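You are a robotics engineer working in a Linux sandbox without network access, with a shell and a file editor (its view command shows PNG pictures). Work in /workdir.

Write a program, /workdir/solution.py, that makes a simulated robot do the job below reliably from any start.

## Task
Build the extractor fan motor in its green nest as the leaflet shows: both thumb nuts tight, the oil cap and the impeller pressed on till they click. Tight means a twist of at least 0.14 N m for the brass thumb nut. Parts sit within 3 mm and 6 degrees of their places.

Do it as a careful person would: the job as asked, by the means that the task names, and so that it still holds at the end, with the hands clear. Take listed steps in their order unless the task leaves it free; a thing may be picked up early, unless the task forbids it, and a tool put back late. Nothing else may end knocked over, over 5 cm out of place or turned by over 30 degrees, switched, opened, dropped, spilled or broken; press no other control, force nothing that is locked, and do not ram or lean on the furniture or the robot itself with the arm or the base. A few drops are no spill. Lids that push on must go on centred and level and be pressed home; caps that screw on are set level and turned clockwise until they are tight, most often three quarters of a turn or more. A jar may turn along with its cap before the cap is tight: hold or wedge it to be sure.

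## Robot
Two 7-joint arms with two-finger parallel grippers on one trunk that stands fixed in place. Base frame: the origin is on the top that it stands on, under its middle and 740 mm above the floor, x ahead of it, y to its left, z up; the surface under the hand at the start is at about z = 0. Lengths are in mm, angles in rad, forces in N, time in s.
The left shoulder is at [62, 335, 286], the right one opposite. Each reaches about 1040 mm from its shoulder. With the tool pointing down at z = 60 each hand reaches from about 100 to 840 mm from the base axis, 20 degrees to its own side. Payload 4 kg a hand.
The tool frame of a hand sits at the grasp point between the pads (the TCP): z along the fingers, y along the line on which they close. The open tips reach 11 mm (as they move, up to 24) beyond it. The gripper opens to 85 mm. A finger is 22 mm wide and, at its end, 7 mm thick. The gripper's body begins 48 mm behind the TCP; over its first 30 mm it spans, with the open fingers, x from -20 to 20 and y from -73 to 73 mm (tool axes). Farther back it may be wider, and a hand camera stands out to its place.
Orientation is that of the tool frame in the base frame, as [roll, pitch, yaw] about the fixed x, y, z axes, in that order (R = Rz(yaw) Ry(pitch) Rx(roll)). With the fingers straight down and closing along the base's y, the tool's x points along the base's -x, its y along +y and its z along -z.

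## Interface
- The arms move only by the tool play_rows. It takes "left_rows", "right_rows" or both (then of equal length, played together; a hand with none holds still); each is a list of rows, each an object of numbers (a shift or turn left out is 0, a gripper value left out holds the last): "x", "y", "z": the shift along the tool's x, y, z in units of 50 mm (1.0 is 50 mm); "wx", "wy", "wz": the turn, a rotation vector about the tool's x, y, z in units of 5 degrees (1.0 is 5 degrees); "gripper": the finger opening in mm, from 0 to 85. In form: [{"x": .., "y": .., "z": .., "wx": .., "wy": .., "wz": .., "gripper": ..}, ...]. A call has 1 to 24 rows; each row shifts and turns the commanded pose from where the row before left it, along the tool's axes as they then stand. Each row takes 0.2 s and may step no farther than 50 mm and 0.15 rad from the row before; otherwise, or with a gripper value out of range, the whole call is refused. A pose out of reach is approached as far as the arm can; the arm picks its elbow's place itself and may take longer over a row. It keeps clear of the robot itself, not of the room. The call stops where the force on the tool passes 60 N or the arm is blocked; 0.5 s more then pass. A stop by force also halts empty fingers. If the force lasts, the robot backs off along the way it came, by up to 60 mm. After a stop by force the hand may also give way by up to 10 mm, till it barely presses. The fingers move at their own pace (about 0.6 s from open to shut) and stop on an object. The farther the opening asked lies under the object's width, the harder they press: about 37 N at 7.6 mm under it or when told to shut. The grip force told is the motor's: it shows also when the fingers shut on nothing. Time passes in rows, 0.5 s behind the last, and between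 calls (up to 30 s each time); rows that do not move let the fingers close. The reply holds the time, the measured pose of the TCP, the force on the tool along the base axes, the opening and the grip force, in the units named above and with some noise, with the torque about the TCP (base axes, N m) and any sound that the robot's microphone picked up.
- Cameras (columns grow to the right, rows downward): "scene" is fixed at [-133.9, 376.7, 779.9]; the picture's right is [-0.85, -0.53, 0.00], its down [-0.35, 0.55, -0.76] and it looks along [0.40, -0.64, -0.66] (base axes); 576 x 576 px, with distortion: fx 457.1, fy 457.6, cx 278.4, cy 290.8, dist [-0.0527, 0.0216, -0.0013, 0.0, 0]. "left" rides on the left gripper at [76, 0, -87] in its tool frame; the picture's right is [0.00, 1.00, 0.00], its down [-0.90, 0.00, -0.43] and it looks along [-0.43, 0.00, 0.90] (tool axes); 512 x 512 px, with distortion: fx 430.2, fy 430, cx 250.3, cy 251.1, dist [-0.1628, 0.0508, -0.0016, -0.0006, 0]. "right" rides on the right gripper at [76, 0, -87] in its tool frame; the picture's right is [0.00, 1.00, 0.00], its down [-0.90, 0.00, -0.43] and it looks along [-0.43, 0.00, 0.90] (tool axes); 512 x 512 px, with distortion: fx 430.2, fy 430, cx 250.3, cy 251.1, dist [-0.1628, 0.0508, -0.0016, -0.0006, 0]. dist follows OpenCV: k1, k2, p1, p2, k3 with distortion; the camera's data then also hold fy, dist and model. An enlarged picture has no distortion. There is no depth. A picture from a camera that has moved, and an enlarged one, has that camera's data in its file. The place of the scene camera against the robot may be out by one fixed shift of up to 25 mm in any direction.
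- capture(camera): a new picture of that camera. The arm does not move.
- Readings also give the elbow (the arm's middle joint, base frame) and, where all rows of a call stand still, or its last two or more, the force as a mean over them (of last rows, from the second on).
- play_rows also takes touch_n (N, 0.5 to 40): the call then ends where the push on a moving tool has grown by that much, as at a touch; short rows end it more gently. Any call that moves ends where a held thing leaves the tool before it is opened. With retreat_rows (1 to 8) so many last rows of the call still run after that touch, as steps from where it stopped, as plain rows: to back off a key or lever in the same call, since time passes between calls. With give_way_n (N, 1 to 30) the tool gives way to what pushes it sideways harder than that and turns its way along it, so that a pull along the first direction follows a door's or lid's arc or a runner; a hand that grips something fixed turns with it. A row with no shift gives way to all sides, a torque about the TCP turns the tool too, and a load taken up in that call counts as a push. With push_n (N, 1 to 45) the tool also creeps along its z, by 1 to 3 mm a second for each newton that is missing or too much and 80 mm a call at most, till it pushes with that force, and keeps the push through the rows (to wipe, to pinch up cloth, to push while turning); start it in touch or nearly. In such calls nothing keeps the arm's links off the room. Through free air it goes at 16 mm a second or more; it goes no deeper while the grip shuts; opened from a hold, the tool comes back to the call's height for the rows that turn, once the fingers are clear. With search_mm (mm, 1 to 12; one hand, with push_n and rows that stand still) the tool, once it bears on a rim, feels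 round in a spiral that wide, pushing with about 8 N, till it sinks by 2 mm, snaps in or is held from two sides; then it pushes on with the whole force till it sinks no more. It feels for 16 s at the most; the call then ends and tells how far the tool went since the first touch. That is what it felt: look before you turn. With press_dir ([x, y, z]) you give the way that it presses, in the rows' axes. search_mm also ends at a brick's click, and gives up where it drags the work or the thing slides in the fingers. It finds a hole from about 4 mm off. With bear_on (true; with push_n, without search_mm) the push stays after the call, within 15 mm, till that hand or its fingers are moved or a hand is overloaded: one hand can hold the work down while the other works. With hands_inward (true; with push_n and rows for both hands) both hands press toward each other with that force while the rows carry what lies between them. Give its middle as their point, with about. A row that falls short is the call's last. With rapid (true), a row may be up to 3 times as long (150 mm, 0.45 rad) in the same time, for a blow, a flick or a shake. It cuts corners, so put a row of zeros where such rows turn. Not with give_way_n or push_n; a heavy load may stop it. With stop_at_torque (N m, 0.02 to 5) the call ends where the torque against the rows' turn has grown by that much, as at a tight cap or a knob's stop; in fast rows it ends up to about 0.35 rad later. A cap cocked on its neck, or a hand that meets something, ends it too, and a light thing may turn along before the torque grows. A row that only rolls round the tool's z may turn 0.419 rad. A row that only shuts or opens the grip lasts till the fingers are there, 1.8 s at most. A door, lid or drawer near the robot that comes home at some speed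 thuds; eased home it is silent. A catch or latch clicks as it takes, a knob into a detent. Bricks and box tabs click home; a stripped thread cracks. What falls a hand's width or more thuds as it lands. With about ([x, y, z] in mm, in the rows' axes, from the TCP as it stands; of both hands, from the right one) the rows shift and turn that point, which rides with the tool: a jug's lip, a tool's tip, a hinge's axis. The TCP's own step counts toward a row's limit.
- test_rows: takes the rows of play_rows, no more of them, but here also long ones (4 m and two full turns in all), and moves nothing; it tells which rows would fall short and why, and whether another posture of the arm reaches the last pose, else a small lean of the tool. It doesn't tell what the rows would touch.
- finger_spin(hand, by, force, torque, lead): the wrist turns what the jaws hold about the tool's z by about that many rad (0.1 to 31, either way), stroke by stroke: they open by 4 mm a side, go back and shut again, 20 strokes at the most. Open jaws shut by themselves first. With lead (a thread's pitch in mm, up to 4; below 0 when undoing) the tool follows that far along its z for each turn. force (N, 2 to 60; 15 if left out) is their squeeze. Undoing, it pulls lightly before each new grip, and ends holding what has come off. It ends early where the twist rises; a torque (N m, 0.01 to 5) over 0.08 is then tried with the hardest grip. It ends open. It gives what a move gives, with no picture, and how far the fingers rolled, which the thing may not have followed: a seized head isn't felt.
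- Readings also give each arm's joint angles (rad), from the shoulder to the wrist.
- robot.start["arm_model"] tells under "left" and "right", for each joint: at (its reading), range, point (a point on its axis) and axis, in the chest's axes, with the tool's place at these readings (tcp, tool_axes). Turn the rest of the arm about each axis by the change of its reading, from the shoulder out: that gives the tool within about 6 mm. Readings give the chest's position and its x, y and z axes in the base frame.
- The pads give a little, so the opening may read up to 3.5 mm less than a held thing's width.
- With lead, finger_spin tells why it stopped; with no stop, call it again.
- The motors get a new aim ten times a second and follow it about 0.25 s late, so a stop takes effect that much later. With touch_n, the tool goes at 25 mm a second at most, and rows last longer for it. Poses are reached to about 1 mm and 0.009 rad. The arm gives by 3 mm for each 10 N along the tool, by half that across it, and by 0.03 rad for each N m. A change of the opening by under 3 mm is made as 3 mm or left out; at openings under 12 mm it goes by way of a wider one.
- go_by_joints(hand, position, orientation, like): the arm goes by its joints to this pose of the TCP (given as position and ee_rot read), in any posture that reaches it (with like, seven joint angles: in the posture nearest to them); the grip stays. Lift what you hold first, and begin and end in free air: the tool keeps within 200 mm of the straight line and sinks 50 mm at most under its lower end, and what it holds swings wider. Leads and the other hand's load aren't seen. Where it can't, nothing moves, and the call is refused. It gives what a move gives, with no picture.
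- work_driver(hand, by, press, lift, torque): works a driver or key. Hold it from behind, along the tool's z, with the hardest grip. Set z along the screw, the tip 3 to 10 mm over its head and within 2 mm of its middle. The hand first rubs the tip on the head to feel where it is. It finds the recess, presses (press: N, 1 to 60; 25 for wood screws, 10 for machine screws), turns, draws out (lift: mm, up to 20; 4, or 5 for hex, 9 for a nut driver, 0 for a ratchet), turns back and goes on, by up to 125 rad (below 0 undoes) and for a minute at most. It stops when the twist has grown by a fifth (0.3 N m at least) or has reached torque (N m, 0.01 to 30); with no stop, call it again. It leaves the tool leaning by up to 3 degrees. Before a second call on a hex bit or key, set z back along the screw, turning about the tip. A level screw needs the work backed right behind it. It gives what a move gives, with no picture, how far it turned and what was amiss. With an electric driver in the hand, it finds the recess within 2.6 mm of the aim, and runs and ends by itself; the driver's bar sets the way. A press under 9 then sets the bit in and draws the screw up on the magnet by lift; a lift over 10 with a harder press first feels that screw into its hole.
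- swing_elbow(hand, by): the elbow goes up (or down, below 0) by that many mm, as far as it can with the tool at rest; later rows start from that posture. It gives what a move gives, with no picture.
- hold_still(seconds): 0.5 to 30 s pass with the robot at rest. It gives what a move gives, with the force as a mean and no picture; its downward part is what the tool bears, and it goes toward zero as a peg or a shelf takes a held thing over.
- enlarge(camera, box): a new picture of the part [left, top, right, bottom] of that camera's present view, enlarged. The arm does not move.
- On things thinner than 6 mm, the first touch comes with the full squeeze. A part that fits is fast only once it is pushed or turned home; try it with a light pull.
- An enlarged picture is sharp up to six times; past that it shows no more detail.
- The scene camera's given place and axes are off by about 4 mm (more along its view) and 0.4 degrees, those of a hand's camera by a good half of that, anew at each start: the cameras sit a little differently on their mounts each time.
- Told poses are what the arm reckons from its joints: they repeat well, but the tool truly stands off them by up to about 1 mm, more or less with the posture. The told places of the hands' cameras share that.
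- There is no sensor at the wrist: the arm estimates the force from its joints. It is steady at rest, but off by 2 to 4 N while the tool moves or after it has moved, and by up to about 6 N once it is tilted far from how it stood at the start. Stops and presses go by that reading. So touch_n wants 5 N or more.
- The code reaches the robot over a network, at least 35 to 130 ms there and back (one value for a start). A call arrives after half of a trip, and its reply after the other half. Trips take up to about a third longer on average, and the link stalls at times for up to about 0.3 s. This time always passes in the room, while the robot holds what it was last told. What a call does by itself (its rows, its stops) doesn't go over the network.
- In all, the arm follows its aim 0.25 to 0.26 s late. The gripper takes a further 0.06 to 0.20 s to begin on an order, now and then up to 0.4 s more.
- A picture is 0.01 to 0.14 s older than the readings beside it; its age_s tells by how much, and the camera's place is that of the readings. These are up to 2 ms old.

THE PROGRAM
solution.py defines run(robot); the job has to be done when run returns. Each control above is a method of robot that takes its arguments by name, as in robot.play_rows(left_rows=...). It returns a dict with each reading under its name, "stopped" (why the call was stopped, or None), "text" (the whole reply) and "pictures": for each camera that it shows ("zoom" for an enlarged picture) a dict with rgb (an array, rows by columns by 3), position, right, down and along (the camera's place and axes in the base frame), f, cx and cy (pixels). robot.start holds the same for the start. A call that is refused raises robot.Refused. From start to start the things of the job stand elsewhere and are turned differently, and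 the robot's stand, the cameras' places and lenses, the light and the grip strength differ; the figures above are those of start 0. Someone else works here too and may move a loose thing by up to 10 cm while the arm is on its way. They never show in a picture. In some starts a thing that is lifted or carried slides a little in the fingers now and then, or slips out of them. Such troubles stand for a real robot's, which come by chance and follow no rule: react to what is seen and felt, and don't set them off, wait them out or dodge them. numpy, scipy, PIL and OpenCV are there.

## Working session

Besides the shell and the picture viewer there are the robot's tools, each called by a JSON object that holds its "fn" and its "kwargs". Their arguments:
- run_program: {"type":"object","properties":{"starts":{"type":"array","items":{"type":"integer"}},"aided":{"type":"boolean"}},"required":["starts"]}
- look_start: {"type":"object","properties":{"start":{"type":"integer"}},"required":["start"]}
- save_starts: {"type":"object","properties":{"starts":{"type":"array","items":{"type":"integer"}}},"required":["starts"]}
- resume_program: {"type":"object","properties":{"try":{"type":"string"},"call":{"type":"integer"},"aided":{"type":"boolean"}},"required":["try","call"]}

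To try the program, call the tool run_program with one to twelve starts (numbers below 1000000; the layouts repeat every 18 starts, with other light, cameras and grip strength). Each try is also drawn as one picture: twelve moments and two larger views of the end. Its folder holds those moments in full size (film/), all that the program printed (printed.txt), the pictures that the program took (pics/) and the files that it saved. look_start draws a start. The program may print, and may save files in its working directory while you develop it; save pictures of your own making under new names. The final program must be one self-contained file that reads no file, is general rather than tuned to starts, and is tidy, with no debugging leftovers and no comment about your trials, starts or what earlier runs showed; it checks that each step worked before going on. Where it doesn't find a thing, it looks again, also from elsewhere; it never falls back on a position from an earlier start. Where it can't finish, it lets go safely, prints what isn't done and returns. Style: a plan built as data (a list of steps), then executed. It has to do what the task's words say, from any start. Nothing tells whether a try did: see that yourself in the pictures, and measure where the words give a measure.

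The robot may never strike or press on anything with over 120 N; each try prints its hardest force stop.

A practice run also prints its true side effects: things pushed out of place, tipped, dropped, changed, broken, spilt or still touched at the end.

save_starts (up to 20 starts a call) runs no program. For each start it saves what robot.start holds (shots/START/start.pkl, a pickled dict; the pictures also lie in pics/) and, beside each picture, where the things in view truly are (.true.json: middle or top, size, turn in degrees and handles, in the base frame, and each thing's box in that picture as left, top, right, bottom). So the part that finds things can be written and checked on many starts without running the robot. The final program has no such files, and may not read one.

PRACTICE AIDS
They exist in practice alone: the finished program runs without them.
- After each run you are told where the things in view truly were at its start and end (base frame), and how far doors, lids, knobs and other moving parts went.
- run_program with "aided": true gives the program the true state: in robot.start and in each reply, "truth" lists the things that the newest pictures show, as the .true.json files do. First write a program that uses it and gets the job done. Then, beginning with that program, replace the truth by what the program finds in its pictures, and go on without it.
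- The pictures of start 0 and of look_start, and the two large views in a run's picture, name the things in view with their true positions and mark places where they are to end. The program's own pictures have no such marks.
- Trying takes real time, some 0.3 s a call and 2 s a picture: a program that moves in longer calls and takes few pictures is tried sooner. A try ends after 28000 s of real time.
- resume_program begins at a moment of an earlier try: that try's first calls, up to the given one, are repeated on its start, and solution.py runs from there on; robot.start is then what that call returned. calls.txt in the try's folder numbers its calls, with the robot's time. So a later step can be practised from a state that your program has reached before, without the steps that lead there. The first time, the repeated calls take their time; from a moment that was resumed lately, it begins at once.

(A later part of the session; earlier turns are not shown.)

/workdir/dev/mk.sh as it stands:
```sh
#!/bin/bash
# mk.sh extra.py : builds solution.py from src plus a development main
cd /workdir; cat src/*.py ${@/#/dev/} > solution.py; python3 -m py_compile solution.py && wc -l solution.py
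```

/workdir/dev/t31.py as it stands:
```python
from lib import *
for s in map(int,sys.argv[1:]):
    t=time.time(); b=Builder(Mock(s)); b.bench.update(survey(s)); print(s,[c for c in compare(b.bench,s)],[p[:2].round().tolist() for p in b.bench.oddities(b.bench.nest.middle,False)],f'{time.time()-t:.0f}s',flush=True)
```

```bash
cd /workdir && sed -n 200,400p src/35_finding.py && cat src/40_arm.py
```

```text
        middle = np.array([*(origin + np.add((i, j), rim) * cell), foot + k * 4 * cell])
        found.append(Fit(Pose(middle - axes @ kind.shape.middle, axes), total.max()))
    return [seen.pose for seen in sorted(found, key=lambda seen: -seen.score)]


class Bench:
    """What is known of the table: the nest, the loose things, the parts built in and the open ground."""
    CELL, ORIGIN, CELLS = 4.0, np.array([-200.0, -1000.0]), (280, 440)
    SURE, RANGE = 0.4, 380.0

    def __init__(self, posts):
        self.nest, self.loose, self.built, self.posts = None, [], [], posts
        self.used, self.spent = np.zeros((0, 2)), []
        self.open, self.first_open = np.zeros(self.CELLS, bool), None
        self.ground = np.dstack([*(np.indices(self.CELLS) * self.CELL + self.ORIGIN[:, None, None]), np.zeros(self.CELLS)])
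        self.heaps = np.zeros((0, 3))

    @property
    def fixed(self):
        return [self.nest] * bool(self.nest) + self.built

    @property
    def things(self):
        return self.fixed + self.loose

    def tallest_near(self, point):
        """The height of the tallest loose thing that may stand there by now."""
        return max([20] + [thing.cloud[:, 2].max() for thing in self.loose if np.linalg.norm((point - thing.middle)[:2]) < 150])

    def on_table(self, point):
        """Whether a place lies before the robot, off its feet."""
        return point[0] > -20 and all(np.linalg.norm(point[:2] - (x, y)) > radius for x, y, radius in self.posts)

    def missing(self, kind):
        return kind.count - sum(thing.kind is kind for thing in self.things)

    def check(self, thing, views):
        """How well the views show the thing near its pose, and the better pose."""
        views = thing.views_of(views)
        if not views or not thing.has_its_colour(views):
            return Fit(thing.pose, 0.0)
        covers = [other.body for other in self.things if other is not thing and np.linalg.norm(other.middle - thing.middle) < 100]
        upright = thing.pose.tilt < 0.03
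        return fit(thing.kind.shape, thing.right_way_round(views), views,
                   (3, 3, 0.5 if upright else 2), 0.002 if upright else 0.1, 0.1, covers)

    def update(self, views):
        """Forgets the things that the views no longer show, and looks in them for those not known."""
        self.loose = [thing for thing in self.loose
                      if not thing.views_of(views, 1.0) or self.check(thing, views).score > 0.8 * self.SURE]
        chart = Chart(views)
        for kind in KINDS:
            self.find(chart, kind, [0], self.SURE + 0.12)
        for kind in KINDS:
            self.find(chart, kind, sorted({0, *kind.rests}), self.SURE)
        self.map_ground(views)

    def find(self, chart, kind, falls, least):
        """Takes in the best matches for the things of this kind that are still missing."""
        def room_for(thing):
            return self.on_table(thing.middle) and not any(thing.overlaps(other) for other in self.things)

        def merit(seen):
            far = self.nest is not None and np.linalg.norm(seen.pose.p - self.nest.middle) > self.RANGE
            afloat = abs(seen.pose(kind.shape.cloud)[:, 2].min()) > 4.5
            return seen.score - 0.08 * (seen.pose.tilt > 0.1) - 0.1 * (int(far) + int(afloat))

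        found = []
        for fall in falls if self.missing(kind) else ():
            hopefuls = (Thing(kind, pose) for pose in chart.proposals(kind, fall))
            fits = (self.check(thing, chart.views) for thing in hopefuls if room_for(thing))
            found += itertools.islice((seen for seen in fits if seen.score > 0), 3 + 2 * kind.count)
        for seen in sorted(found, key=merit, reverse=True):
            thing = Thing(kind, seen.pose, self.first_open is not None or seen.pose.tilt > 0.1 or merit(seen) < 0.45)
            if merit(seen) > least and self.missing(kind) and room_for(thing):
                if kind is NEST:
                    self.nest = thing
                else:
                    self.loose.append(thing)
                self.used = np.vstack([self.used, thing.middle[:2]])

    def identify(self, kind, views, centre, reach):
        """Takes in the thing of that kind that the views show near a place, in any attitude; tells if there is one."""
        near = [thing for thing in self.things if np.linalg.norm((thing.middle - centre)[:2]) < reach + 130]
        known = [thing.body for thing in near]
        beneath = [thing.cloud[:, 2].max() for thing in self.fixed
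                   if np.linalg.norm((thing.cloud - centre)[:, :2], axis=1).min() < reach]

        def settled(poses, rough):
            fits = [fit(kind.shape, pose, views, 4.0, 0.2, 0.2, known, rough=rough) for pose in poses]
            return [seen for seen in fits if possible(Thing(kind, seen.pose))]

        def possible(thing):
            sunk = sum(thing.sunk_in(other) for other in near)
            return self.on_table(thing.middle) and thing.cloud[:, 2].min() > -4 and sunk < 0.08

        hopefuls = []
        for pose in sweep(kind, views, known, centre, reach, max(beneath, default=0)):
            if len(hopefuls) < 30 and not any(thing.resembles(pose) for thing in hopefuls):
                hopefuls.append(Thing(kind, pose))
        found = settled([thing.pose for thing in hopefuls], True)
        if not found:
            return False
        for _ in range(2):
            seen = max(found, key=lambda seen: seen.evidence)
            if seen.score > 0.25:
                found += settled(Thing(kind, seen.pose).nudged(), False)
        LOGGING[:] = found
        seen = max(found, key=lambda seen: seen.evidence)
        thing = Thing(kind, seen.pose)
        if seen.score < self.SURE + 0.15 * (thing.has_its_colour(views) is False):
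            return False
        self.loose.append(thing)
        self.open_under(thing)
        return True

    def map_ground(self, views):
        """Ground is open where some view shows it plain, or a known thing on it."""
        covered, plain = np.zeros(self.CELLS, bool), np.zeros(self.CELLS, bool)
        for view in views:
            busy = view.sharp.copy()
            for thing in self.things:
                if view.shows(thing.middle, -150):
                    busy[cv2.dilate(view.silhouette(*thing.body), disc(13)) > 0] = 0
            busy = cv2.morphologyEx(busy, cv2.MORPH_CLOSE, disc(24))
            shown = view.shows(self.ground)
            i, j = view.project(self.ground[shown]).astype(int).T
            covered |= shown
            plain[shown] |= busy[j, i] == 0
        self.open[covered] = plain[covered]
        if self.first_open is None:
            self.first_open = self.open.copy()
        self.pile_heaps()

    def cells_of(self, points):
        """The (column, row) in the map of the ground under each point."""
        return np.round((points[:, :2] - self.ORIGIN) / self.CELL).astype(np.int32)[:, ::-1]

    def open_under(self, thing):
        under = cv2.fillConvexPoly(np.zeros(self.CELLS, np.uint8), cv2.convexHull(self.cells_of(thing.cloud)), 1)
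        rim = 12 + 0.3 * thing.cloud[:, 2].max()
        self.open |= cv2.dilate(under, disc(round(rim / self.CELL))) > 0
        self.pile_heaps()

    def pile_heaps(self):
        """Takes the ground that is not open for steep heaps."""
        unknown = cv2.morphologyEx((~self.open).astype(np.uint8), cv2.MORPH_OPEN, np.ones((3, 3), np.uint8))
        _, patches, sizes, _ = cv2.connectedComponentsWithStats(1 - unknown)
        unknown[sizes[patches, cv2.CC_STAT_AREA] < 1500] = 1
        depth = cv2.distanceTransform(unknown, cv2.DIST_L2, 5) * self.CELL
        tops = (self.ground + np.clip(1.6 * depth, 22, 290)[..., None] * UP)[::2, ::2]
        self.heaps = tops[(depth[::2, ::2] > 0) & (depth[::2, ::2] < 220)]

    def oddities(self, near, new):
        """The places round the nest where something small and unknown stands, or has newly come; the nearest first."""
        odd = ~self.open & (self.first_open if new else True)
        _, _, sizes, middles = cv2.connectedComponentsWithStats(odd.astype(np.uint8))
        sides = sizes[:, [cv2.CC_STAT_WIDTH, cv2.CC_STAT_HEIGHT]] * self.CELL
        small = middles[(sides.min(1) > self.CELL) & (sides.max(1) < 130)]
        places = [np.append(middle[::-1] * self.CELL + self.ORIGIN, 0) for middle in small]
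        places = [place for place in places if self.on_table(place) and np.linalg.norm(place - self.nest.middle) < self.RANGE]
        return sorted(places, key=lambda place: np.linalg.norm(place - near))

    def obstacles(self, near, reach=330.0, without=None):
        """Points on whatever stands within reach of a place."""
        ring = np.array([(math.cos(a), math.sin(a), z) for a in np.arange(0, 6.28, 0.15) for z in range(10, 400, 15)])
        points = np.vstack([self.heaps] + [ring * (radius, radius, 1) + (x, y, 0) for x, y, radius in self.posts]
                           + [thing.cloud for thing in self.things if thing is not without])
        return points[np.linalg.norm(points[:, :2] - near[:2], axis=1) < reach]

    def free_spots(self, near, without):
        """Places with bare table around them, in the area where the parts lie; the roomy and near ones first.

        Spots that are spent have been tried for the part in hand.
        """
        taken = np.zeros(self.CELLS, np.uint8)
        cells = self.cells_of(self.obstacles(near, 1e4, without))[:, ::-1]
        taken[tuple(np.clip(cells, 0, np.subtract(self.CELLS, 1)).T)] = 1
        room = cv2.distanceTransform(1 - taken, cv2.DIST_L2, 5) * self.CELL
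        area = cv2.convexHull(self.cells_of(self.used))
        room *= cv2.fillConvexPoly(np.zeros(self.CELLS, np.uint8), area, 1) * self.open
        merit = (np.minimum(room, 75) - 0.06 * np.linalg.norm(self.ground - near, axis=2))[::5, ::5]
        cells = np.argwhere(room[::5, ::5] > 25)
        spots = [self.ground[5 * i, 5 * j] for i, j in cells[np.argsort(-merit[tuple(cells.T)])]]
        return [spot for spot in spots if all(np.linalg.norm((spot - other)[:2]) > 30 for other in self.spent)]


# ---------------------------------------------------------------- an arm

FINGERS_DOWN = np.diag([1.0, -1.0, -1.0])
UPPER_ARM, FOREARM, HAND = 420.8, 314.3, 309.5
OPEN = 85.0


class Trouble(Exception):
    """Something went otherwise than planned."""


class Arm:
    """Moves one arm and takes the pictures of its camera. tool is its measured pose, aim the commanded one."""

    def __init__(self, robot, side):
        self.robot, self.side, start = robot, side, robot.start
        self.outward = 1 if side == 'left' else -1
        self.shoulder = np.add(start['chest position'], [*start['arm_model'][side]['point'][0][:2], 0])
        self.heard = ''
        self.read(start)
        self.aim, self.mount = self.tool, Pose()
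        self.lens = View(start['pictures'][side])
        self.lens.camera = self.tool.inverse() @ self.lens.camera

    def read(self, reply):
        position, angles, self.width, self.joints, self.force, self.torque = (
            reply[f'{self.side}_{name}']
            for name in ('position', 'ee_rot', 'grip_width', 'joint angles', 'ft_force', 'ft_torque'))
        self.heard += str(reply.get('heard', ''))
        self.tool = Pose(position, Rotation.from_euler('xyz', angles).as_matrix())
        return reply

    def send(self, control, **arguments):
        try:
            return getattr(self.robot, control)(**arguments)
        except self.robot.Refused as refusal:
            raise Trouble(f'{control} was refused: {refusal}') from None

    def call(self, control, **arguments):
        """Runs one of the robot's own routines with this hand."""
        reply = self.read(self.send(control, hand=self.side, **arguments))
        self.aim = self.tool
        return reply

    def play(self, rows, **options):
        return self.read(self.send('play_rows', **{f'{self.side}_rows': rows}, **options))

    def refresh(self):
        self.read(self.send('hold_still', seconds=0.5))
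        self.aim = self.tool

    def follow(self, poses, stride=48.0, twist=0.145, opening=None, **options):
        """Goes through the poses in straight lines, by stride mm and twist rad a row at most."""
        rows, at = [], self.aim
        for pose in poses:
            shift, rotation = pose.p - at.p, turn_of(at.R.T @ pose.R)
            if np.linalg.norm(shift) + np.linalg.norm(rotation) < 1e-3 and pose is not poses[-1]:
                continue
            n = max(1, math.ceil(np.linalg.norm(shift) / stride), math.ceil(np.linalg.norm(rotation) / twist))
            for k in range(n):
                steps = [*(shift @ at.R @ turn(rotation * k / n) / 50), *(np.degrees(rotation) / 5)]
                rows.append({name: float(step / n) for name, step in zip(('x', 'y', 'z', 'wx', 'wy', 'wz'), steps)})
            at = pose
        if opening is not None:
            rows[0]['gripper'] = float(min(opening, OPEN))
        if np.linalg.norm(at.p - self.aim.p) > 12 and not options:
            rows += [{}] * 2
        for first in range(0, len(rows), 24):
            reply = self.play(rows[first:first + 24], **options)
            if reply['stopped']:
                break
        off = self.tool.p - at.p
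        trust = 1.0 if reply['stopped'] or np.linalg.norm(off) > 1.2 else 0.55
        self.aim = Pose(at.p + trust * off, at.R @ turn(trust * turn_of(at.R.T @ self.tool.R)))
        return reply

    def go(self, *poses, **options):
        """A move through free air, which has to arrive."""
        for way, allowed in ((poses, 1.5), (poses[-1:], 3.0)):
            reply = self.follow(way, **options)
            if reply['stopped']:
                raise Trouble(f'the {self.side} arm was stopped: {reply["stopped"]}')
            miss = self.tool.inverse() @ poses[-1]
            miss = max(np.linalg.norm(miss.p), 120 * np.linalg.norm(turn_of(miss.R)))
            if miss < allowed:
                return
            if miss > 25:
                break
        raise Trouble(f'the {self.side} arm fell short of its aim')

    def push(self, force, rows=6, **options):
        """Presses straight down with that force."""
        reply = self.play([{}] * rows, push_n=force, press_dir=[float(c) for c in -self.tool.R[2]], **options)
        self.aim = self.tool
        return reply

    def roll(self, by, opening=None):
        """Sets the fingers, if asked, and then turns the tool about its own axis."""
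        n = math.ceil(abs(by) / 0.41) or 1
        fingers = [] if opening is None else [{'gripper': float(opening)}]
        reply = self.play(fingers + [{'wz': math.degrees(by / n) / 5}] * n)
        self.aim = self.tool
        if reply['stopped']:
            raise Trouble(f'the {self.side} arm was stopped: {reply["stopped"]}')

    def set_fingers(self, opening):
        return self.play([{'gripper': float(np.clip(opening, 0, OPEN))}])

    def posture(self, tool):
        """Bearing and distance of the wrist from the shoulder, height of the TCP, lean (two) and spin of the tool."""
        wrist = tool.p - HAND * tool.R[:, 2] - self.shoulder
        bearing = math.atan2(wrist[1], wrist[0])
        axes = about_z(-bearing) @ tool.R
        lean = swing(-UP, axes[:, 2])
        across = lean.T @ axes[:, 0]
        return np.array([bearing, math.hypot(*wrist[:2]), tool.p[2], *turn_of(lean)[:2], math.atan2(across[1], across[0])])

    def tool_at(self, bearing, distance, height, lean_x=0.0, lean_y=0.0, spin=0.0):
        axes = about_z(bearing) @ turn([lean_x, lean_y, 0]) @ about_z(spin) @ FINGERS_DOWN
        x, y, _ = self.shoulder + distance * about_z(bearing)[:, 0] + HAND * axes[:, 2]
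        return Pose((x, y, height), axes)

    def upright(self, place, spin=0.0):
        """The tool's pose at a place, with the fingers straight down."""
        return self.tool_at(*self.posture(Pose(place, FINGERS_DOWN))[:3], spin=spin)

    def reaches(self, tool):
        """Whether the arm gets there with its elbow up and its joints clear of their stops."""
        bearing, distance, height, _, _, spin = self.posture(tool)
        rise = height - HAND * tool.R[2, 2] - self.shoulder[2]
        fold = (distance ** 2 + rise ** 2 - UPPER_ARM ** 2 - FOREARM ** 2) / (2 * UPPER_ARM * FOREARM)
        if not -0.795 < fold < 0.9 or not -1.3 < self.outward * bearing < 1.9 or abs(spin) > 2.6:
            return False
        elbow = math.acos(fold)
        pitch = math.atan2(distance, rise) + math.atan2(UPPER_ARM * math.sin(elbow), FOREARM + UPPER_ARM * fold)
        along = tool.R[:, 2] @ about_z(bearing) @ about_y(pitch)
        return along[2] > math.cos(1.9) and along[0] > -0.1

    def ceiling(self, tool):
        """The greatest height to which the arm can raise the tool at its place."""
        rise = math.sqrt(max(0.0, (0.975 * (UPPER_ARM + FOREARM)) ** 2 - self.posture(tool)[1] ** 2))
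        return self.shoulder[2] + rise + HAND * tool.R[2, 2]

    def route(self, goal, stride):
        """Poses from the present one round the shoulder to the goal, two for each row of that stride."""
        a, b = self.posture(self.aim), self.posture(goal)
        a[5] += 2 * math.pi * round((-self.outward * self.joints[6] - a[5]) / (2 * math.pi))
        fine = [self.tool_at(*(a + (b - a) * share)) for share in np.linspace(0, 1, 21)]
        rows = max(max(np.linalg.norm(q.p - p.p) / (stride - 1), np.linalg.norm(turn_of(p.R.T @ q.R)) / 0.14)
                   for p, q in zip(fine, fine[1:])) * 20
        return [self.tool_at(*(a + (b - a) * share)) for share in np.linspace(0, 1, 2 * math.ceil(rows) + 1)]

    def raise_elbow(self):
        if abs(self.joints[2]) > 0.4:
            self.call('swing_elbow', by=200.0)

    def picture(self, box):
        picture = self.send('enlarge', camera=self.side, box=[int(edge) for edge in box])['pictures']['zoom']
        return View(picture, self.mount, [(fingers_shape(round(self.width, 1)), self.tool)])

    def look_at(self, points, border=8):
        """An enlarged picture that takes in the points."""
        pixels = self.lens.project((self.tool @ self.lens.camera @ self.mount @ self.lens.camera.inverse()).inverse()(points))
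        low, high, full = pixels.min(0), pixels.max(0), self.lens.size[0]
        size = np.clip((high - low).max() + 2 * border, full / 5, full)
        corner = np.clip((low + high - size) / 2, 0, full - size)
        return self.picture([*corner, *(corner + size)])

    def calibrate(self):
        """Finds how the camera really sits, from where it sees the open pads."""
        pads = pads_shape(self.width)
        views = [self.look_at(self.tool(pads.edges[side * pads.edges[:, 1] > 0, :3]), 20) for side in (-1, 1)]
        for view in views:
            view.covers = []
        camera = views[0].camera
        seen = best(fit(pads, self.tool.shifted(camera.R[:, 2] * depth), views, slack=5.0, tilt=0.006, spin=0.006,
                        span=8.0, pivot=self.lens.camera.p) for depth in np.arange(-12, 13, 3))
        if seen.score < 0.7:
            raise Trouble(f'the {self.side} camera does not show its fingers clearly')
        self.mount = self.mount @ camera.inverse() @ self.tool @ seen.pose.inverse() @ camera
```

```bash
cd /workdir && cat src/50_grasping.py
```

```text
# ---------------------------------------------------------------- choosing how to take hold

LEANS = np.radians([0, 10, -10, 18, -18, 26, -26, 35, -35, 45, -45, 55, -55])
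LEAST_ROOM, TIP_GAP = 0.8, 8.0


def clearance(tool, blocks, points):
    """The least gap between blocks that ride with the tool and some points; below 0 if one is inside."""
    local = tool.inverse()(points).astype(np.float32)
    local = local[(np.abs(local[:, :2]) < 125).all(1)]
    gap = 25.0
    for low, high in np.array(blocks, np.float32).reshape(-1, 3, 2).transpose(0, 2, 1):
        gap = np.maximum(low - local, local - high).max(1).min(initial=gap)
    return float(gap)


def lowest(tool, blocks):
    """The height of the blocks' lowest corner."""
    return tool.p[2] + (np.reshape(blocks, (-1, 3, 2)) * tool.R[2][:, None]).min(2).sum(1).min()


@dataclass
class Hold:
    """A way for an arm to hold a thing: held is the thing's pose in the tool's axes."""
    arm: Arm
    kind: Kind
    grip: Grip
    held: Pose
    opening: float = OPEN
    tilt_at_pick: float = 0.0

    @property
    def lean(self):
        return math.acos(np.clip(-self.held.R[2, 2], -1, 1))

    @property
    def likeness(self):
        """The same for holds that differ only in how a round thing is turned."""
        turned = self.held.R if self.kind.folds else self.held.R[:, 2]
        return self.arm, self.grip, round(self.held.p[0]), *turned.round(2).ravel()

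    @property
    def pose(self):
        return self.arm.tool @ self.held

    @property
    def on_something(self):
        return self.arm.width > self.grip.shut + 1.0

    @property
    def as_planned(self):
        return self.on_something and -3.8 < self.arm.width - self.grip.width < 1.8

    def slid_poses(self):
        """Poses that the thing may have taken by sliding down or swinging between the pads."""
        pivot = Pose(self.pose(self.grip.point), self.arm.tool.R)
        return [(pivot @ Pose(R=about_y(angle)) @ pivot.inverse() @ self.pose).raised(-drop)
                for angle in (0, -0.15, 0.15, -0.35, 0.35) for drop in (0, 4, 8, 12)]

    @property
    def squashed(self):
        """The thing's shape and its distortion: a soft thing is only as wide as the gap between the pads."""
        share = min(1.0, (self.arm.width + 0.1) / self.grip.width) if self.grip.soft else 1.0
        return self.kind.shape, Pose(R=self.held.R.T @ np.diag([1, share, 1]) @ self.held.R)

    def tool_for(self, pose):
        return pose @ self.held.inverse()

    def room(self, pose, points, opening):
        """How much room the hand has with the thing at that pose; below 0 where it can't be there."""
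        tool, fingers = self.tool_for(pose), finger_blocks(self.grip.width, min(opening, OPEN))
        if not (self.arm.reaches(tool) and self.arm.reaches(tool.raised(80))):
            return -math.inf
        if lowest(tool, fingers) < 0.5 or lowest(tool, BODY) < 10:
            return -math.inf
        return min(clearance(tool, fingers, points), clearance(tool, BODY, points) - 4)

    def strain(self, pose):
        """A measure of how awkward the arm stands with the thing at that pose."""
        _, distance, _, lean_x, lean_y, spin = self.arm.posture(self.tool_for(pose))
        return (5 * math.hypot(lean_x, lean_y) + 0.25 * spin ** 2
                + max(0, 275 - distance) / 15 + max(0, distance - 520) / 60)


def tool_poses(thing, grip):
    """The poses of the tool from which its pads close on the grip."""
    axis, point = thing.pose.R[:, 2], thing.pose(grip.point)
    level = abs(axis[2]) > 0.9
    if grip.across is not None:
        closings = [side * thing.pose.R @ grip.across for side in (-1, 1)]
    elif level:
        closings = [thing.pose.R @ about_z(k * math.pi / 12)[:, 0] for k in range(24)]
    else:
        closings = [turn(axis * roll) @ unit(np.cross(axis, UP)) * side for side in (-1, 1) for roll in (0, -0.3, 0.3)]
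    pads = finger_blocks(grip.width, grip.width)
    for closing in (c for c in closings if abs(c[2]) < 0.6):
        down = -np.sign(axis[2]) * axis if level else unit(closing * closing[2] - UP)
        for lean in LEANS:
            along = turn(closing * lean) @ down
            axes = np.column_stack([np.cross(closing, along), closing, along])
            at_corner = np.clip(-15 * lean, -6.5, 6.5)
            for aside in (at_corner,) if level else (0, -4, 4, -7.5, 7.5):
                tool = Pose(point - axes @ [aside, 0, tip_reach(grip.width) - grip.bite], axes)
                yield tool.raised(np.clip(1.5 - lowest(tool, pads), 0, 3))


def ways_to_pick(thing, arms, bench, most_lean=math.pi):
    """(cost, hold) for each way to take the thing from where it lies, the best first."""
    points, ways = bench.obstacles(thing.middle, without=thing), []
    for rank, grip in enumerate(thing.kind.grips):
        for tool in tool_poses(thing, grip):
            if -tool.R[:, 2] @ thing.pose.R[:, 2] < math.cos(most_lean) - 1e-3:
                continue
            reaching = [arm for arm in arms if arm.reaches(tool)]
            own = finger_blocks(grip.width + 2, min(grip.width + 12, OPEN)) + BODY
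            if not reaching or clearance(tool, own, thing.cloud) < 0.1:
                continue
            for arm in reaching:
                hold = Hold(arm, thing.kind, grip, tool.inverse() @ thing.pose, min(grip.width + 12, OPEN))
                room = hold.room(thing.pose, points, hold.opening)
                if room < 4:
                    hold.opening = min(grip.width + 6, OPEN)
                    room = hold.room(thing.pose, points, hold.opening) - 0.01
                    room = min(room, 4)
                if room > LEAST_ROOM:
                    off_middle = abs(hold.held(grip.point)[0])
                    ways.append((hold.strain(thing.pose) + 10 / room + off_middle / 5 + 3 * rank + 3 * arms.index(arm), hold))
    return sorted(ways, key=lambda way: way[0])


def ways_down(hold, poses, points):
    """(cost, pose) for those of the poses in which the hand can leave the held thing, the best first."""
    rooms = ((hold.room(pose, points, hold.grip.width + 4), pose) for pose in poses)
    return sorted(((hold.strain(pose) + 8 / room, pose) for room, pose in rooms if room > LEAST_ROOM), key=lambda way: way[0])


def like_poses(kind, pose):
    turns = kind.folds or 24
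    return [pose @ standing(0, 0, 0, k * 2 * math.pi / turns) for k in range(turns)]


def way_to_seat(thing, seat, most_lean, arms, bench):
    """The best (hold, pose at the seat) that takes the thing there in one go; None if there is none."""
    points, found, tried = bench.obstacles(seat.p, without=thing), [], set()
    for cost, hold in ways_to_pick(thing, arms, bench, most_lean):
        if hold.likeness not in tried and cost < min((way[0] for way in found), default=math.inf):
            tried.add(hold.likeness)
            found += [(cost + more, hold, pose) for more, pose in ways_down(hold, like_poses(thing.kind, seat), points)]
    return min(found, key=lambda way: way[0])[1:] if found else None


def rest_poses(hold, fall, spot):
    """Poses, turned every way, in which to let the thing go over a spot so that it rests at that tilt."""
    kind, (_, closing, along) = hold.kind, hold.held.R
    aside = (0, -np.sign(along[1]), 0) if kind.folds else unit(along * (-1, -1, 0))
    up = unit(math.cos(fall) * UP + math.sin(fall) * np.array(aside))
    if abs(up @ closing) > 0.3 or up @ along > -0.5:
        return
    pads = finger_blocks(hold.grip.width, hold.grip.width + 4)
    for k in range(16):
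        axes = about_z(k * math.pi / 8) @ swing(up, UP)
        pose = Pose([*(spot - axes @ kind.shape.middle)[:2], -(kind.shape.cloud @ axes[2]).min()], axes)
        yield pose.raised(np.clip(1.5 - lowest(hold.tool_for(pose), pads), 0, 10))


def ways_to_lay(thing, holds, bench, rests):
    """(hold, pose) for ways to lay the thing on a free spot in one of those rests: a few for each unlike hold."""
    spots, shape = bench.free_spots(thing.middle, thing), thing.kind.shape
    holds = {hold.likeness: hold for hold in holds[::-1]}.values()
    for fall, hold in itertools.product(rests, list(holds)[::-1]):
        roomy = [spot for spot in spots if 285 < np.linalg.norm((spot - hold.arm.shoulder)[:2]) < 690]
        ways = []
        for rank, spot in enumerate(roomy[:48:6]):
            poses = [pose for pose in rest_poses(hold, fall, spot) if hold.arm.reaches(hold.tool_for(pose))]
            if poses and len(ways) < 16:
                points = bench.obstacles(spot, without=thing)
                poses = [pose for pose in poses if clearance(pose, [np.column_stack([shape.low, shape.high]).ravel()], points) > 12]
                ways += [(cost + 0.3 * rank, pose) for cost, pose in ways_down(hold, poses, points)]
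        for _, pose in sorted(ways, key=lambda way: way[0])[:12]:
            yield hold, pose


def way_round(thing, direct, moves, arms, bench):
    """(hold, pose) for the first of so many moves over the table, after which the thing has a direct way."""
    holds, before = [hold for _, hold in ways_to_pick(thing, arms, bench)], thing.pose
    rests = thing.kind.rests[:1] if moves == 1 else [fall for fall in thing.kind.rests if fall <= before.tilt + 0.5]
    for fall in rests:
        for hold, pose in list(itertools.islice(ways_to_lay(thing, holds, bench, [fall]), 36 // moves)):
            try:
                thing.pose = pose
                if direct(thing) if moves == 1 else way_round(thing, direct, moves - 1, arms, bench):
                    return hold, pose
            finally:
                thing.pose = before
    return None


def way_to_drag(thing, arms, bench, tried):
    """(arm, tool, shift) for finger tips that press on the thing's top and draw it out into the open; or None.

    The more drags were tried before, the less open a direction is taken.
    """
    cloud, points = thing.cloud, bench.obstacles(thing.middle, without=thing)
    beside, blocks = KDTree(points[points[:, 2] > cloud[:, 2].min() + 2]), finger_blocks(TIP_GAP, TIP_GAP) + BODY
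    top = cloud[cloud[:, 2] > cloud[:, 2].max() - 0.6].mean(0)

    def freedom(shift):
        return sum(math.log(0.5 + min(25, beside.query(cloud + share * shift)[0].min())) for share in np.linspace(0.1, 1, 10))

    shifts = sorted((35 * about_z(k * math.pi / 6)[:, 0] for k in range(12)), key=freedom, reverse=True)
    spins = (0, 0.5, -0.5, 1, -1, 1.5, -1.5, 2.2, -2.2)
    for shift, aside, arm, spin in itertools.product(np.roll(shifts[:7], -tried, axis=0), (0, -7, 7), arms, spins):
        tool = arm.upright(top + UP * tip_reach(TIP_GAP), spin) @ Pose((aside, TIP_GAP / 2 + 3, 0))
        way = [tool.shifted(share * shift) for share in np.linspace(0, 1, 5)]
        if all(arm.reaches(pose) and clearance(pose, blocks, points) > LEAST_ROOM for pose in way):
            return arm, tool, shift
    return None
```

```bash
cd /workdir && sed -n 1,270p src/60_building.py
```

```text
# ---------------------------------------------------------------- the plan

@dataclass
class Step:
    """A part goes to place (mm) on the part of the step named by onto, and slides for the last entry mm of its way.

    finish is 'set', 'screw' or 'press'; lean is how far the hand may lean from the part's axis.
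    """
    name: str
    kind: Kind
    onto: str
    place: tuple
    entry: float
    finish: str = 'set'
    lean: float = 0.0
    on_shaft: bool = False
    short: float = 3.0


PLAN = [
    Step('studded bracket', BRACKET, 'nest', (0, 0, 10), 8, lean=0.35),
    Step('lower bush', BUSH, 'studded bracket', (0, 0, 3), 9, lean=0.35),
    Step('stator core', CORE, 'studded bracket', (0, 0, 26), 45.5, lean=0.35),
    Step('field coil', COIL, 'stator core', (0, 35, -7), 14, lean=0.35),
    Step('rotor', ROTOR, 'lower bush', (0, 0, 3), 36, lean=0.97),
    Step('spacer', SPACER, 'rotor', (0, 0, 39), 56, on_shaft=True),
    Step('bridge bracket', BRIDGE, 'studded bracket', (0, 0, 42), 45, lean=0.35, on_shaft=True),
    Step('first thumb nut', NUT, 'studded bracket', (STUD_X, 0, 61), 10, 'screw', short=7.3),
    Step('second thumb nut', NUT, 'studded bracket', (-STUD_X, 0, 61), 10, 'screw', short=7.3),
    Step('upper bush', BUSH, 'bridge bracket', (0, 0, 18), 41, on_shaft=True),
    Step('felt ring', FELT, 'upper bush', (0, 0, 17), 24, on_shaft=True),
    Step('oil cap', CAP, 'bridge bracket', (0, 0, 27), 32, 'press', on_shaft=True, short=5),
    Step('impeller', IMPELLER, 'rotor', (0, 0, 83), 12, 'press', on_shaft=True, short=5),
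]

LOOKOUTS = [(-1.15, 225, 390), (-0.85, 470, 345), (-0.3, 470, 345), (-0.3, 225, 390),
            (0.3, 470, 345), (0.85, 470, 345), (0.5, 225, 390), (1.15, 225, 390)]
PARKED = {'left': (-0.2, 250, 390), 'right': (-1.1, 300, 350)}
LOOK_GAP, NEAR, ATTEMPTS = 24.0, 45.0, 8
PITCH, STROKE, TWIST = 0.8, 4.5, 0.2


# ---------------------------------------------------------------- doing it

class Builder:
    def __init__(self, robot):
        self.arms = [Arm(robot, 'right'), Arm(robot, 'left')]
        self.bench = Bench([(0, 0, 72)] + [(*arm.shoulder[:2], 52) for arm in self.arms])
        self.placed = {}
        self.active, self.hold, self.lost_at, self.drags = None, None, None, 0

    # ---- moving about

    def park(self, arm):
        self.active = None
        self.travel(arm, arm.tool_at(*PARKED[arm.side]), least=350)
        self.active = None

    def travel(self, arm, goal, opening=None, least=0.0):
        """Takes the hand to the goal over what stands on the way; with a part in it slowly, and no higher than need be."""
        if self.active not in (None, arm):
            self.park(self.active)
        self.active, stride = arm, 24.0 if self.hold else 48.0
        blocks = BODY + finger_blocks(*sorted([arm.width, opening or arm.width]))
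        if self.hold:
            cloud = self.hold.held(self.hold.kind.shape.cloud)
            blocks.append(np.column_stack([cloud.min(0), cloud.max(0)]).ravel())
        points = np.vstack([self.bench.heaps] + [thing.cloud for thing in self.bench.things])

        def clear_height(tool):
            tool = tool.raised(12 + self.bench.tallest_near(tool.p) - lowest(tool, blocks))
            while clearance(tool, blocks, points) < 10 and tool.p[2] < 400:
                tool = tool.raised(8)
            return max(tool.p[2], least)

        route = arm.route(goal, stride)
        level = np.array([tool.p for tool in route])
        needed = np.array([clear_height(tool) for tool in route])
        needed[-1] = max(needed[-1], goal.p[2])
        apart = np.linalg.norm((level[:, None] - level)[..., :2], axis=2)
        heights = (needed - np.maximum(apart - stride, 0)).max(1)
        heights[0] = max(heights[0], level[0, 2])
        if not self.hold:
            heights = np.maximum(heights, level[:, 2])
        heights = np.minimum(heights, [arm.ceiling(tool) for tool in route])
        arm.go(*[tool.raised(height - tool.p[2]) for tool, height in zip(route, heights)][::2], goal,
               opening=opening, stride=stride)
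        arm.raise_elbow()

    # ---- looking around

    def look_from(self, arm, lookouts):
        views = []
        for lookout in lookouts:
            self.travel(arm, arm.tool_at(*lookout), OPEN)
            views += [arm.picture(box) for box in ([0, 5, 300, 305], [212, 5, 512, 305])]
        return views

    def prepare(self):
        self.park(self.arms[1])
        for arm in self.arms:
            arm.calibrate()
        self.bench.update(self.look_from(self.arms[0], LOOKOUTS))
        if self.bench.nest is None:
            raise Trouble('the nest is not to be seen')
        self.placed['nest'] = self.bench.nest

    def lookouts_round(self, point, *offsets):
        """An arm and its lookouts at some (sideways, outward) offsets from a point, with the camera turned alike."""
        arm = min(self.arms, key=lambda arm: max(520, np.linalg.norm(point - arm.shoulder * (1, 1, 0))))
        x, y, _ = point - arm.shoulder
        bearing, lookouts = math.atan2(y, x), []
        for sideways, outward in offsets:
            distance = np.clip(math.hypot(x, y) + outward, 225, 500)
            aside = np.clip(arm.outward * (bearing + sideways / distance), -1.25, 1.5) * arm.outward
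            lookouts.append((aside, distance, 390 if distance < 300 else 345, 0, 0, bearing - aside))
        return arm, lookouts

    def inspect(self, kind, point):
        """Looks closely, from three sides, for a thing of that kind near a point; tells whether it is found."""
        arm, lookouts = self.lookouts_round(point, (-110, -40), (0, 90), (110, -40))
        corners = point + np.array(list(itertools.product((-1, 1), (-1, 1), (0, 0.5)))) * (NEAR + kind.size / 4)
        views = []
        for lookout in lookouts:
            self.travel(arm, arm.tool_at(*lookout), OPEN)
            views.append(arm.look_at(corners, 0))
        if self.bench.nest.views_of(views, 0.4):
            self.refit(self.bench.fixed, views, (2, 2, 1), 0.003, 0.01, span=4)
        return self.bench.identify(kind, views, point, NEAR)

    def settle_doubts(self, kind):
        for thing in [thing for thing in self.bench.loose if thing.kind is kind and thing.doubtful]:
            self.bench.loose.remove(thing)
            self.inspect(kind, thing.middle)

    def search(self, kind, near):
        """Looks for a missing thing: round where it was last, over the whole table, and then closely, place by place."""
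        bench, tried = self.bench, []

        def found_at(places):
            self.settle_doubts(kind)
            for place in places:
                if bench.missing(kind) and all(np.abs(place - other)[:2].max() > 0.6 * NEAR for other in tried):
                    tried.append(place)
                    self.inspect(kind, place)
            return not bench.missing(kind)

        bench.update(self.look_from(*self.lookouts_round(near, (-60, 45), (60, 45))))
        if found_at(bench.oddities(near, new=True)[:2] + [near * (1, 1, 0)]):
            return
        bench.update(self.look_from(self.arms[0], LOOKOUTS))
        grid = [bench.nest.pose(1.6 * NEAR * np.array([i, j + 0.2, 0])) for i in range(-4, 5) for j in range(-3, 3)]
        grid.sort(key=lambda place: np.linalg.norm(place - near))
        found_at(bench.oddities(near, new=True)[:4] + grid[:1] + bench.oddities(near, new=False)[:5] + grid[1:14])

    def locate(self, kind):
        """The loose things of a kind, the one nearest to the nest first; they are looked for if none is known."""
        def known():
            return [thing for thing in self.bench.loose if thing.kind is kind]

        last = [thing.middle for thing in known()] + [self.bench.nest.middle]
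        self.settle_doubts(kind)
        if not known():
            self.search(kind, last[0])
        if not known():
            raise Trouble(f'no {kind.name} is to be seen')
        return sorted(known(), key=lambda thing: np.linalg.norm(thing.middle - self.bench.nest.middle))

    # ---- picking up

    def lose_sight(self, thing, why):
        self.bench.loose.remove(thing)
        self.lost_at = thing.middle
        raise Trouble(why)

    def see_closely(self, arm, thing):
        """The thing's pose from near by."""
        view = arm.look_at(thing.cloud, 30)
        shape, covers = thing.kind.shape, [other.body for other in self.bench.things if other is not thing]
        resting = fit(shape, thing.pose, [view], (4, 4, 1.0), 0.002, 0.1, covers, span=8)
        leaning = fit(shape, resting.pose, [view], (2, 2, 1.5), 0.15, 0.1, covers)
        seen = leaning if leaning.score > resting.score + 0.06 else resting
        if seen.score < (0.35 if Thing(thing.kind, seen.pose).has_its_colour([view]) else 0.43):
            self.lose_sight(thing, f'the {thing.kind.name} is no longer where it was')
        return seen.pose

    def pick(self, thing, hold):
        arm, tool = hold.arm, hold.tool_for(thing.pose)
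        rise = max(50.0, thing.cloud[:, 2].max() - lowest(tool, finger_blocks(hold.opening, hold.opening)) + 20)
        self.travel(arm, tool.shifted(-rise * tool.R[:, 2]), hold.opening)
        thing.pose = self.see_closely(arm, thing)
        tool = hold.tool_for(thing.pose)
        above = tool.shifted(-(rise - 10) * tool.R[:, 2])
        arm.go(above)
        arm.follow([tool], stride=5.0, touch_n=9)
        if np.linalg.norm(arm.tool.p - tool.p) > 2.5:
            arm.follow([above], stride=12.0)
            self.lose_sight(thing, f'the fingers met something on their way to the {thing.kind.name}')
        arm.set_fingers(hold.grip.shut)
        if not hold.as_planned:
            arm.set_fingers(hold.opening)
            arm.follow([above], stride=12.0)
            self.lose_sight(thing, f'the fingers did not close on the {thing.kind.name} as they should')
        self.bench.loose.remove(thing)
        self.hold, hold.tilt_at_pick = hold, thing.pose.tilt
        arm.go(arm.aim.raised(25), stride=12.0)
        self.check_grip()

    def check_grip(self):
        if not self.hold.as_planned:
            raise Trouble(f'the fingers no longer hold the {self.hold.kind.name} as they should')

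    def see_held(self):
        """Finds how the thing really sits between the fingers; it may have slid or swung there."""
        hold, arm = self.hold, self.hold.arm
        self.check_grip()
        cloud = hold.pose(hold.kind.shape.cloud)
        view = arm.look_at(np.vstack([cloud, cloud - 6 * UP]), 16)
        seen = fit([hold.squashed], hold.pose, [view], 1.5, 0.02, 0.02, span=4)
        if seen.score < 0.5 or np.linalg.norm(seen.pose.p - hold.pose.p) > 2.5:
            slid = best(fit([hold.squashed], pose, [view], 2.5, 0.06, 0.06, span=5) for pose in hold.slid_poses())
            seen = slid if slid.score > seen.score + 0.03 else seen
        if seen.score < 0.33:
            raise Trouble(f'the {hold.kind.name} is not to be seen between the fingers')
        hold.held = arm.tool.inverse() @ seen.pose

    def let_go(self):
        arm = self.active
        if self.hold:
            arm.set_fingers(max(arm.width, self.hold.grip.width) + 4)
            self.hold = None
        arm.go(arm.tool.raised(65), stride=20.0)

    def lay_down(self, pose):
        """Sets the held thing down by touch; where it can't be seen in the fingers, by touch alone."""
        hold, arm = self.hold, self.hold.arm
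        self.travel(arm, hold.tool_for(pose.raised(30)))
        with suppress(Trouble):
            self.see_held()
            arm.go(hold.tool_for(pose.raised(6)))
        if not hold.on_something:
            raise Trouble(f'the {hold.kind.name} has left the fingers')
        arm.follow([hold.tool_for(pose.raised(-1.2))], stride=2.0, touch_n=7)
        self.bench.loose.append(Thing(hold.kind, pose, doubtful=max(hold.tilt_at_pick, pose.tilt) > 0.3))
        self.bench.spent.append(pose(hold.kind.shape.middle))
        self.let_go()

    def drag(self, thing):
        """Draws a thing that the fingers can't get round away from its neighbours."""
        way = way_to_drag(thing, self.arms, self.bench, self.drags)
        self.drags += 1
        if way is None:
            raise Trouble(f'the hands cannot get at the {thing.kind.name}')
        arm, tool, shift = way
        self.travel(arm, tool.raised(45), TIP_GAP)
        before, thing.pose = thing.middle, self.see_closely(arm, thing)
        tool = tool.shifted(thing.middle - before)
        arm.go(tool.raised(8))
        thing.doubtful = True
        arm.follow([tool.raised(-4)], stride=2.0, touch_n=6)
        arm.follow([arm.aim.shifted(shift)], stride=3.0, push_n=7)
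        thing.pose = thing.pose.shifted(0.75 * shift)
        arm.go(arm.tool.raised(40), stride=12.0)

    def fetch(self, step):
        """Picks the step's part up so that it can go to its seat, by way of the table if need be; gives the seat."""
        tries = itertools.count()
```

```bash
cd /workdir && sed -n 270,530p src/60_building.py
```

```text
        def direct(thing):
            if next(tries) > 250:
                raise Trouble(f'there is no way to bring the {step.name} to its place')
            return way_to_seat(thing, self.seat(step), step.lean, self.arms, self.bench)

        for _ in range(6):
            things = self.locate(step.kind)
            for thing in things:
                if way := direct(thing):
                    self.pick(thing, way[0])
                    return way[1]
            for moves, thing in itertools.product((1, 2, 3), things):
                if way := way_round(thing, direct, moves, self.arms, self.bench):
                    self.pick(thing, way[0])
                    self.lay_down(way[1])
                    break
            else:
                self.drag(things[0])
        raise Trouble(f'the {step.kind.name} will not lie so that it can be taken')

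    # ---- building in

    def seat(self, step):
        base = self.placed[step.onto]
        return standing(*base.pose(step.place), (base if base.kind.folds else self.bench.nest).pose.yaw)

    def held_covers(self):
        return [(self.hold.kind.shape, self.hold.pose)] if self.hold else []

    def refit(self, things, views, slack, tilt, spin, span=0.0, pivot=None, covers=()):
        """Moves some things as one to where the views show them; gives the score."""
        first = things[0].pose
        covers = [*covers, *self.held_covers(), *(other.body for other in self.bench.fixed if other not in things)]
        seen = fit([(thing.kind.shape, first.inverse() @ thing.pose) for thing in things], first, views,
                   slack, tilt, spin, covers, span, pivot)
        if seen.score > 0.25:
            for thing in things:
                thing.pose = seen.pose @ first.inverse() @ thing.pose
        return seen.score

    def see_assembly(self, arm, covers=()):
        """Corrects where the nest and all in it stand, as this arm reckons from where it is now."""
        bench = self.bench
        view = arm.look_at(np.vstack([thing.cloud for thing in bench.fixed]))
        if self.refit(bench.fixed, [view], (2, 2, 1), 0.003, 0.01, span=4, covers=covers) <= 0.25:
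            raise Trouble('the nest is not clearly to be seen')
        if bench.built:
            view = arm.look_at(np.vstack([thing.cloud for thing in bench.built]))
            self.refit(bench.built, [view], (0.5, 0.5, 0.05), 0.002, 0.01, covers=covers)

    def see_shaft(self, arm):
        """Where the shaft's top end stands: the rotor may lean in its bush."""
        rotor = self.placed['rotor']
        tip = Thing(SHAFT_END, rotor.pose.raised(0))
        view = arm.look_at(tip.cloud, 20)
        seen = fit(SHAFT_END.shape, rotor.pose, [view], (2, 2, 0.05), 0.01, 0.01, self.held_covers(), span=4)
        return (seen.pose if seen.score > 0.4 else rotor.pose)((0, 0, SHAFT_TOP))

    def insert(self, step, seat):
        """Takes the held part over its seat, lines it up by sight and lets it down by touch."""
        hold, arm = self.hold, self.hold.arm
        turned = standing(0, 0, 0, (self.seat(step).inverse() @ seat).yaw)
        self.travel(arm, hold.tool_for(seat.raised(step.entry + LOOK_GAP)))
        arm.heard = ''
        for _ in range(3):
            for gaps in ([9], [6.5, 4.5, 2.5]):
                self.see_held()
                if hold.lean > step.lean + 0.3 or hold.room(seat, self.bench.obstacles(seat.p), hold.grip.width + 3) < -1:
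                    raise Trouble(f'the {step.name} has shifted too far in the fingers')
                self.see_assembly(arm)
                seat = self.seat(step) @ turned
                if len(gaps) == 1:
                    aside = (self.see_shaft(arm) - seat.p) * (1, 1, 0) if step.on_shaft else 0
                mouth = seat.raised(step.entry).shifted(aside)
                for gap in gaps:
                    arm.go(hold.tool_for(mouth.raised(gap)), stride=12.0)
            log('   hover', hold.pose.p - mouth.p)
            path = [mouth.raised(-4), seat.raised(step.entry - 9)] if step.on_shaft else []
            if self.slide_down(seat, [pose for pose in path if pose.p[2] > seat.p[2]], step.short):
                return hold.pose
            arm.go(arm.aim.raised(step.entry + LOOK_GAP - (hold.pose.p[2] - seat.p[2])), stride=10.0)
        raise Trouble(f'the {step.name} does not go into its place')

    def slide_down(self, seat, path, short):
        """Lowers the part along the path till it is at most short of the seat; on a rim it feels for the hole."""
        hold, arm = self.hold, self.hold.arm

        def gap():
            self.check_grip()
            log('   gap', hold.pose.p - seat.p, arm.force)
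            return hold.pose.p[2] - seat.p[2]

        for _ in range(4):
            ahead = [pose for pose in path if pose.p[2] < hold.pose.p[2] - 1] + [seat.raised(-4)]
            arm.follow([hold.tool_for(pose) for pose in ahead], stride=2.5, touch_n=7)
            met = gap()
            for options in ({}, {'search_mm': 3}):
                if gap() > max(short, met - 2):
                    arm.push(10, **options)
            if not short < gap() < met - 2:
                return gap() <= short and np.linalg.norm((hold.pose.p - seat.p)[:2]) < 4
            arm.follow([arm.aim.raised(1.5)])
        return False

    def screw(self, step, nut):
        """Runs the nut down in light strokes, with the hand on the stud's axis, and then tightens it."""
        arm, width, seat = self.active, step.kind.grips[0].width, self.seat(step)
        arm.set_fingers(width + 7)
        self.hold, spin = None, arm.posture(arm.tool)[5]
        arm.go(arm.upright([*nut.p[:2], seat.p[2] + 10.5 + tip_reach(width)], spin), stride=12.0)
        arm.roll(spin - STROKE / 2)
        for _ in range(math.ceil(2 * math.pi * (nut.p[2] - seat.p[2]) / PITCH / STROKE)):
            arm.roll(STROKE, width - 3)
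            if arm.width < width - 2:
                raise Trouble('the nut is no longer between the fingers')
            arm.roll(-STROKE, width + 6)
        for _ in range(4):
            reply = arm.call('finger_spin', by=6.0, force=15.0, torque=TWIST, lead=PITCH)
            log('   spin', reply['stopped'], [l for l in reply['text'].splitlines() if 'roll' in l])
            if 'twist' in (reply['stopped'] or ''):
                return
        raise Trouble('the nut does not come tight')

    def press(self, step, pose):
        """Pushes the part home till it clicks: in the grip at first, then with the finger tips on its top."""
        def clicked():
            return 'snap' in arm.heard or 'click' in arm.heard

        arm, seat = self.active, self.seat(step)
        if self.hold and not clicked():
            arm.push(16, rows=10)
            log('   press', self.hold.pose.p - seat.p, arm.force, arm.heard)
        if not clicked():
            height = seat.p[2] + step.short + step.kind.shape.high[2] + tip_reach(TIP_GAP) + 4
            top = arm.upright([*pose.p[:2], height], arm.posture(arm.tool)[5])
            if self.hold:
                self.let_go()
            arm.set_fingers(TIP_GAP)
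            arm.go(top)
            arm.follow([top.raised(-step.short - 6)], stride=2.5, touch_n=7)
        for force in (22, 30, 40):
            if not clicked():
                arm.push(force, rows=10)
                log('   press', force, round(arm.tool.p[2] - tip_reach(TIP_GAP) - seat.p[2] - step.kind.shape.high[2], 2), arm.force, arm.heard)
        if not clicked():
            raise Trouble('it does not click')

    def confirm(self, step, pose):
        """Checks by sight that the part sits in its place, and takes it for built in."""
        arm, seat = self.active, self.seat(step)
        turned = standing(0, 0, 0, step.kind.folds and (seat.inverse() @ pose).yaw)
        thing = Thing(step.kind, seat @ turned)
        self.see_assembly(arm, [thing.body])
        thing.pose = self.seat(step) @ turned
        views = [arm.look_at(thing.cloud, 20)]
        score = self.refit([thing], views, (0.6, 0.6, 1.0), 0.02, 0.02, span=3)
        off = min((self.seat(step).inverse() @ like for like in like_poses(step.kind, thing.pose)), key=lambda off: abs(off.yaw))
        log('   confirm', step.name, round(score, 2), off.p, np.degrees(turn_of(off.R)))
        if score < 0.4 or np.linalg.norm(off.p) > 2.5 or off.tilt > 0.08 or step.kind.folds and abs(off.yaw) > 0.09:
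            raise Trouble(f'the {step.name} does not sit in its place')
        thing.pose = self.seat(step) @ standing(*off.p[:2], 0, off.yaw)
        self.refit([thing], views, (0.5, 0.5, 0.02), 0.001, 0.01)
        self.bench.built.append(thing)
        self.placed[step.name] = thing

    # ---- setting things right

    def free_hand(self):
        """Takes the hand up and lays aside what it still holds."""
        arm, hold = self.active, self.hold
        arm.refresh()
        if hold and not hold.on_something:
            self.lost_at, self.hold = hold.pose.p, None
        if not self.hold:
            arm.set_fingers(arm.width + 4)
        arm.go(arm.tool.raised(np.clip(190 - arm.tool.p[2], 2, 25 if hold and self.clear_of_nest(arm) else 150)), stride=12.0)
        if self.hold:
            with suppress(Trouble):
                self.see_held()
            way = next(ways_to_lay(Thing(hold.kind, hold.pose), [hold], self.bench, hold.kind.rests), None)
            if way is None:
                raise Trouble(f'there is no place to lay the {hold.kind.name} down')
            self.lay_down(way[1])

    def clear_of_nest(self, arm):
        return np.linalg.norm((arm.tool.p - self.bench.nest.middle)[:2]) > 110

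    def find_in_place(self, step):
        """The part's pose if it is on its way down to its seat, or there; else None."""
        arm, seat, shape = self.arms[0], self.seat(step), step.kind.shape
        self.travel(arm, arm.upright(seat.p + UP * (step.entry + shape.high[2] + 55)), OPEN)
        self.see_assembly(arm)
        seat = self.seat(step)
        view = arm.look_at(np.vstack([seat(shape.cloud), seat.raised(step.entry)(shape.cloud)]), 16)
        covers = [thing.body for thing in self.bench.fixed]
        seen = best(fit(shape, seat.raised(height), [view], (0.5, 0.5, 2), 0.02, 0.02, covers)
                    for height in np.arange(0, step.entry, 2.5))
        log('   in place', round(seen.score, 2), seen.pose.p - seat.p)
        return seen.pose if seen.score > 0.45 and seen.pose.p[2] > seat.p[2] - 2.5 else None

    def recover(self, step):
        """Frees the hand after a mishap and looks for the part; gives its pose if it is in its place."""
        self.free_hand()
        near, self.lost_at = self.seat(step).p if self.lost_at is None else self.lost_at, None
        if self.bench.missing(step.kind) and np.linalg.norm((near - self.seat(step).p)[:2]) < 25:
            if pose := self.find_in_place(step):
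                if pose.p[2] - self.seat(step).p[2] < step.short:
                    return pose
                self.bench.loose.append(Thing(step.kind, pose))
        if self.bench.missing(step.kind):
            self.search(step.kind, near)
        return None

    # ---- the steps

    def carry_out(self, step):
        self.bench.spent, self.drags = [], 0
        for attempt in range(ATTEMPTS):
            try:
                pose = attempt and self.recover(step) or self.insert(step, self.fetch(step))
                if step.finish != 'set':
                    getattr(self, step.finish)(step, pose)
                self.let_go()
                self.confirm(step, pose)
                return
            except Trouble as trouble:
                print(f'{step.name}: {trouble}')
        raise Trouble(f'the {step.name} could not be built in')

    def stand_down(self):
        """Leaves the hands empty and clear of the work."""
        for _ in range(3):
            with suppress(Trouble):
                if self.hold:
                    self.free_hand()
                if self.active:
                    self.park(self.active)
                return


def run(robot):
    builder = Builder(robot)
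    try:
        builder.prepare()
        for step in PLAN:
            builder.carry_out(step)
    except Trouble as trouble:
        print(f'Stopped: {trouble}.')
    builder.stand_down()
    undone = [step.name for step in PLAN if step.name not in builder.placed]
    print(f'Not built in: {", ".join(undone)}.' if undone else 'The motor is built.')
```

```bash
cd /workdir && dev/mk.sh dbg.py full.py && (OMP_NUM_THREADS=1 timeout 300 python3 dev/smoke.py 16 2 0.01 2>&1 | tail -15) ; (OMP_NUM_THREADS=1 timeout 250 python3 dev/t31.py 29 8 21 2>&1 | tail -30)
```

```text
2153 solution.py
!! stator core: the right arm was stopped:             the held thing left
!! stator core: the right arm was stopped:             the held thing left
!! oil cap: the right arm was stopped:             the held thing left
!! oil cap: the right arm was stopped:             the held thing left
!! The motor is built.
29 [] [[198.0, -27.0], [18.0, -189.0]] 19s
8 [] [[222.0, -214.0], [198.0, 172.0]] 17s
21 [] [[247.0, 122.0]] 9s
```

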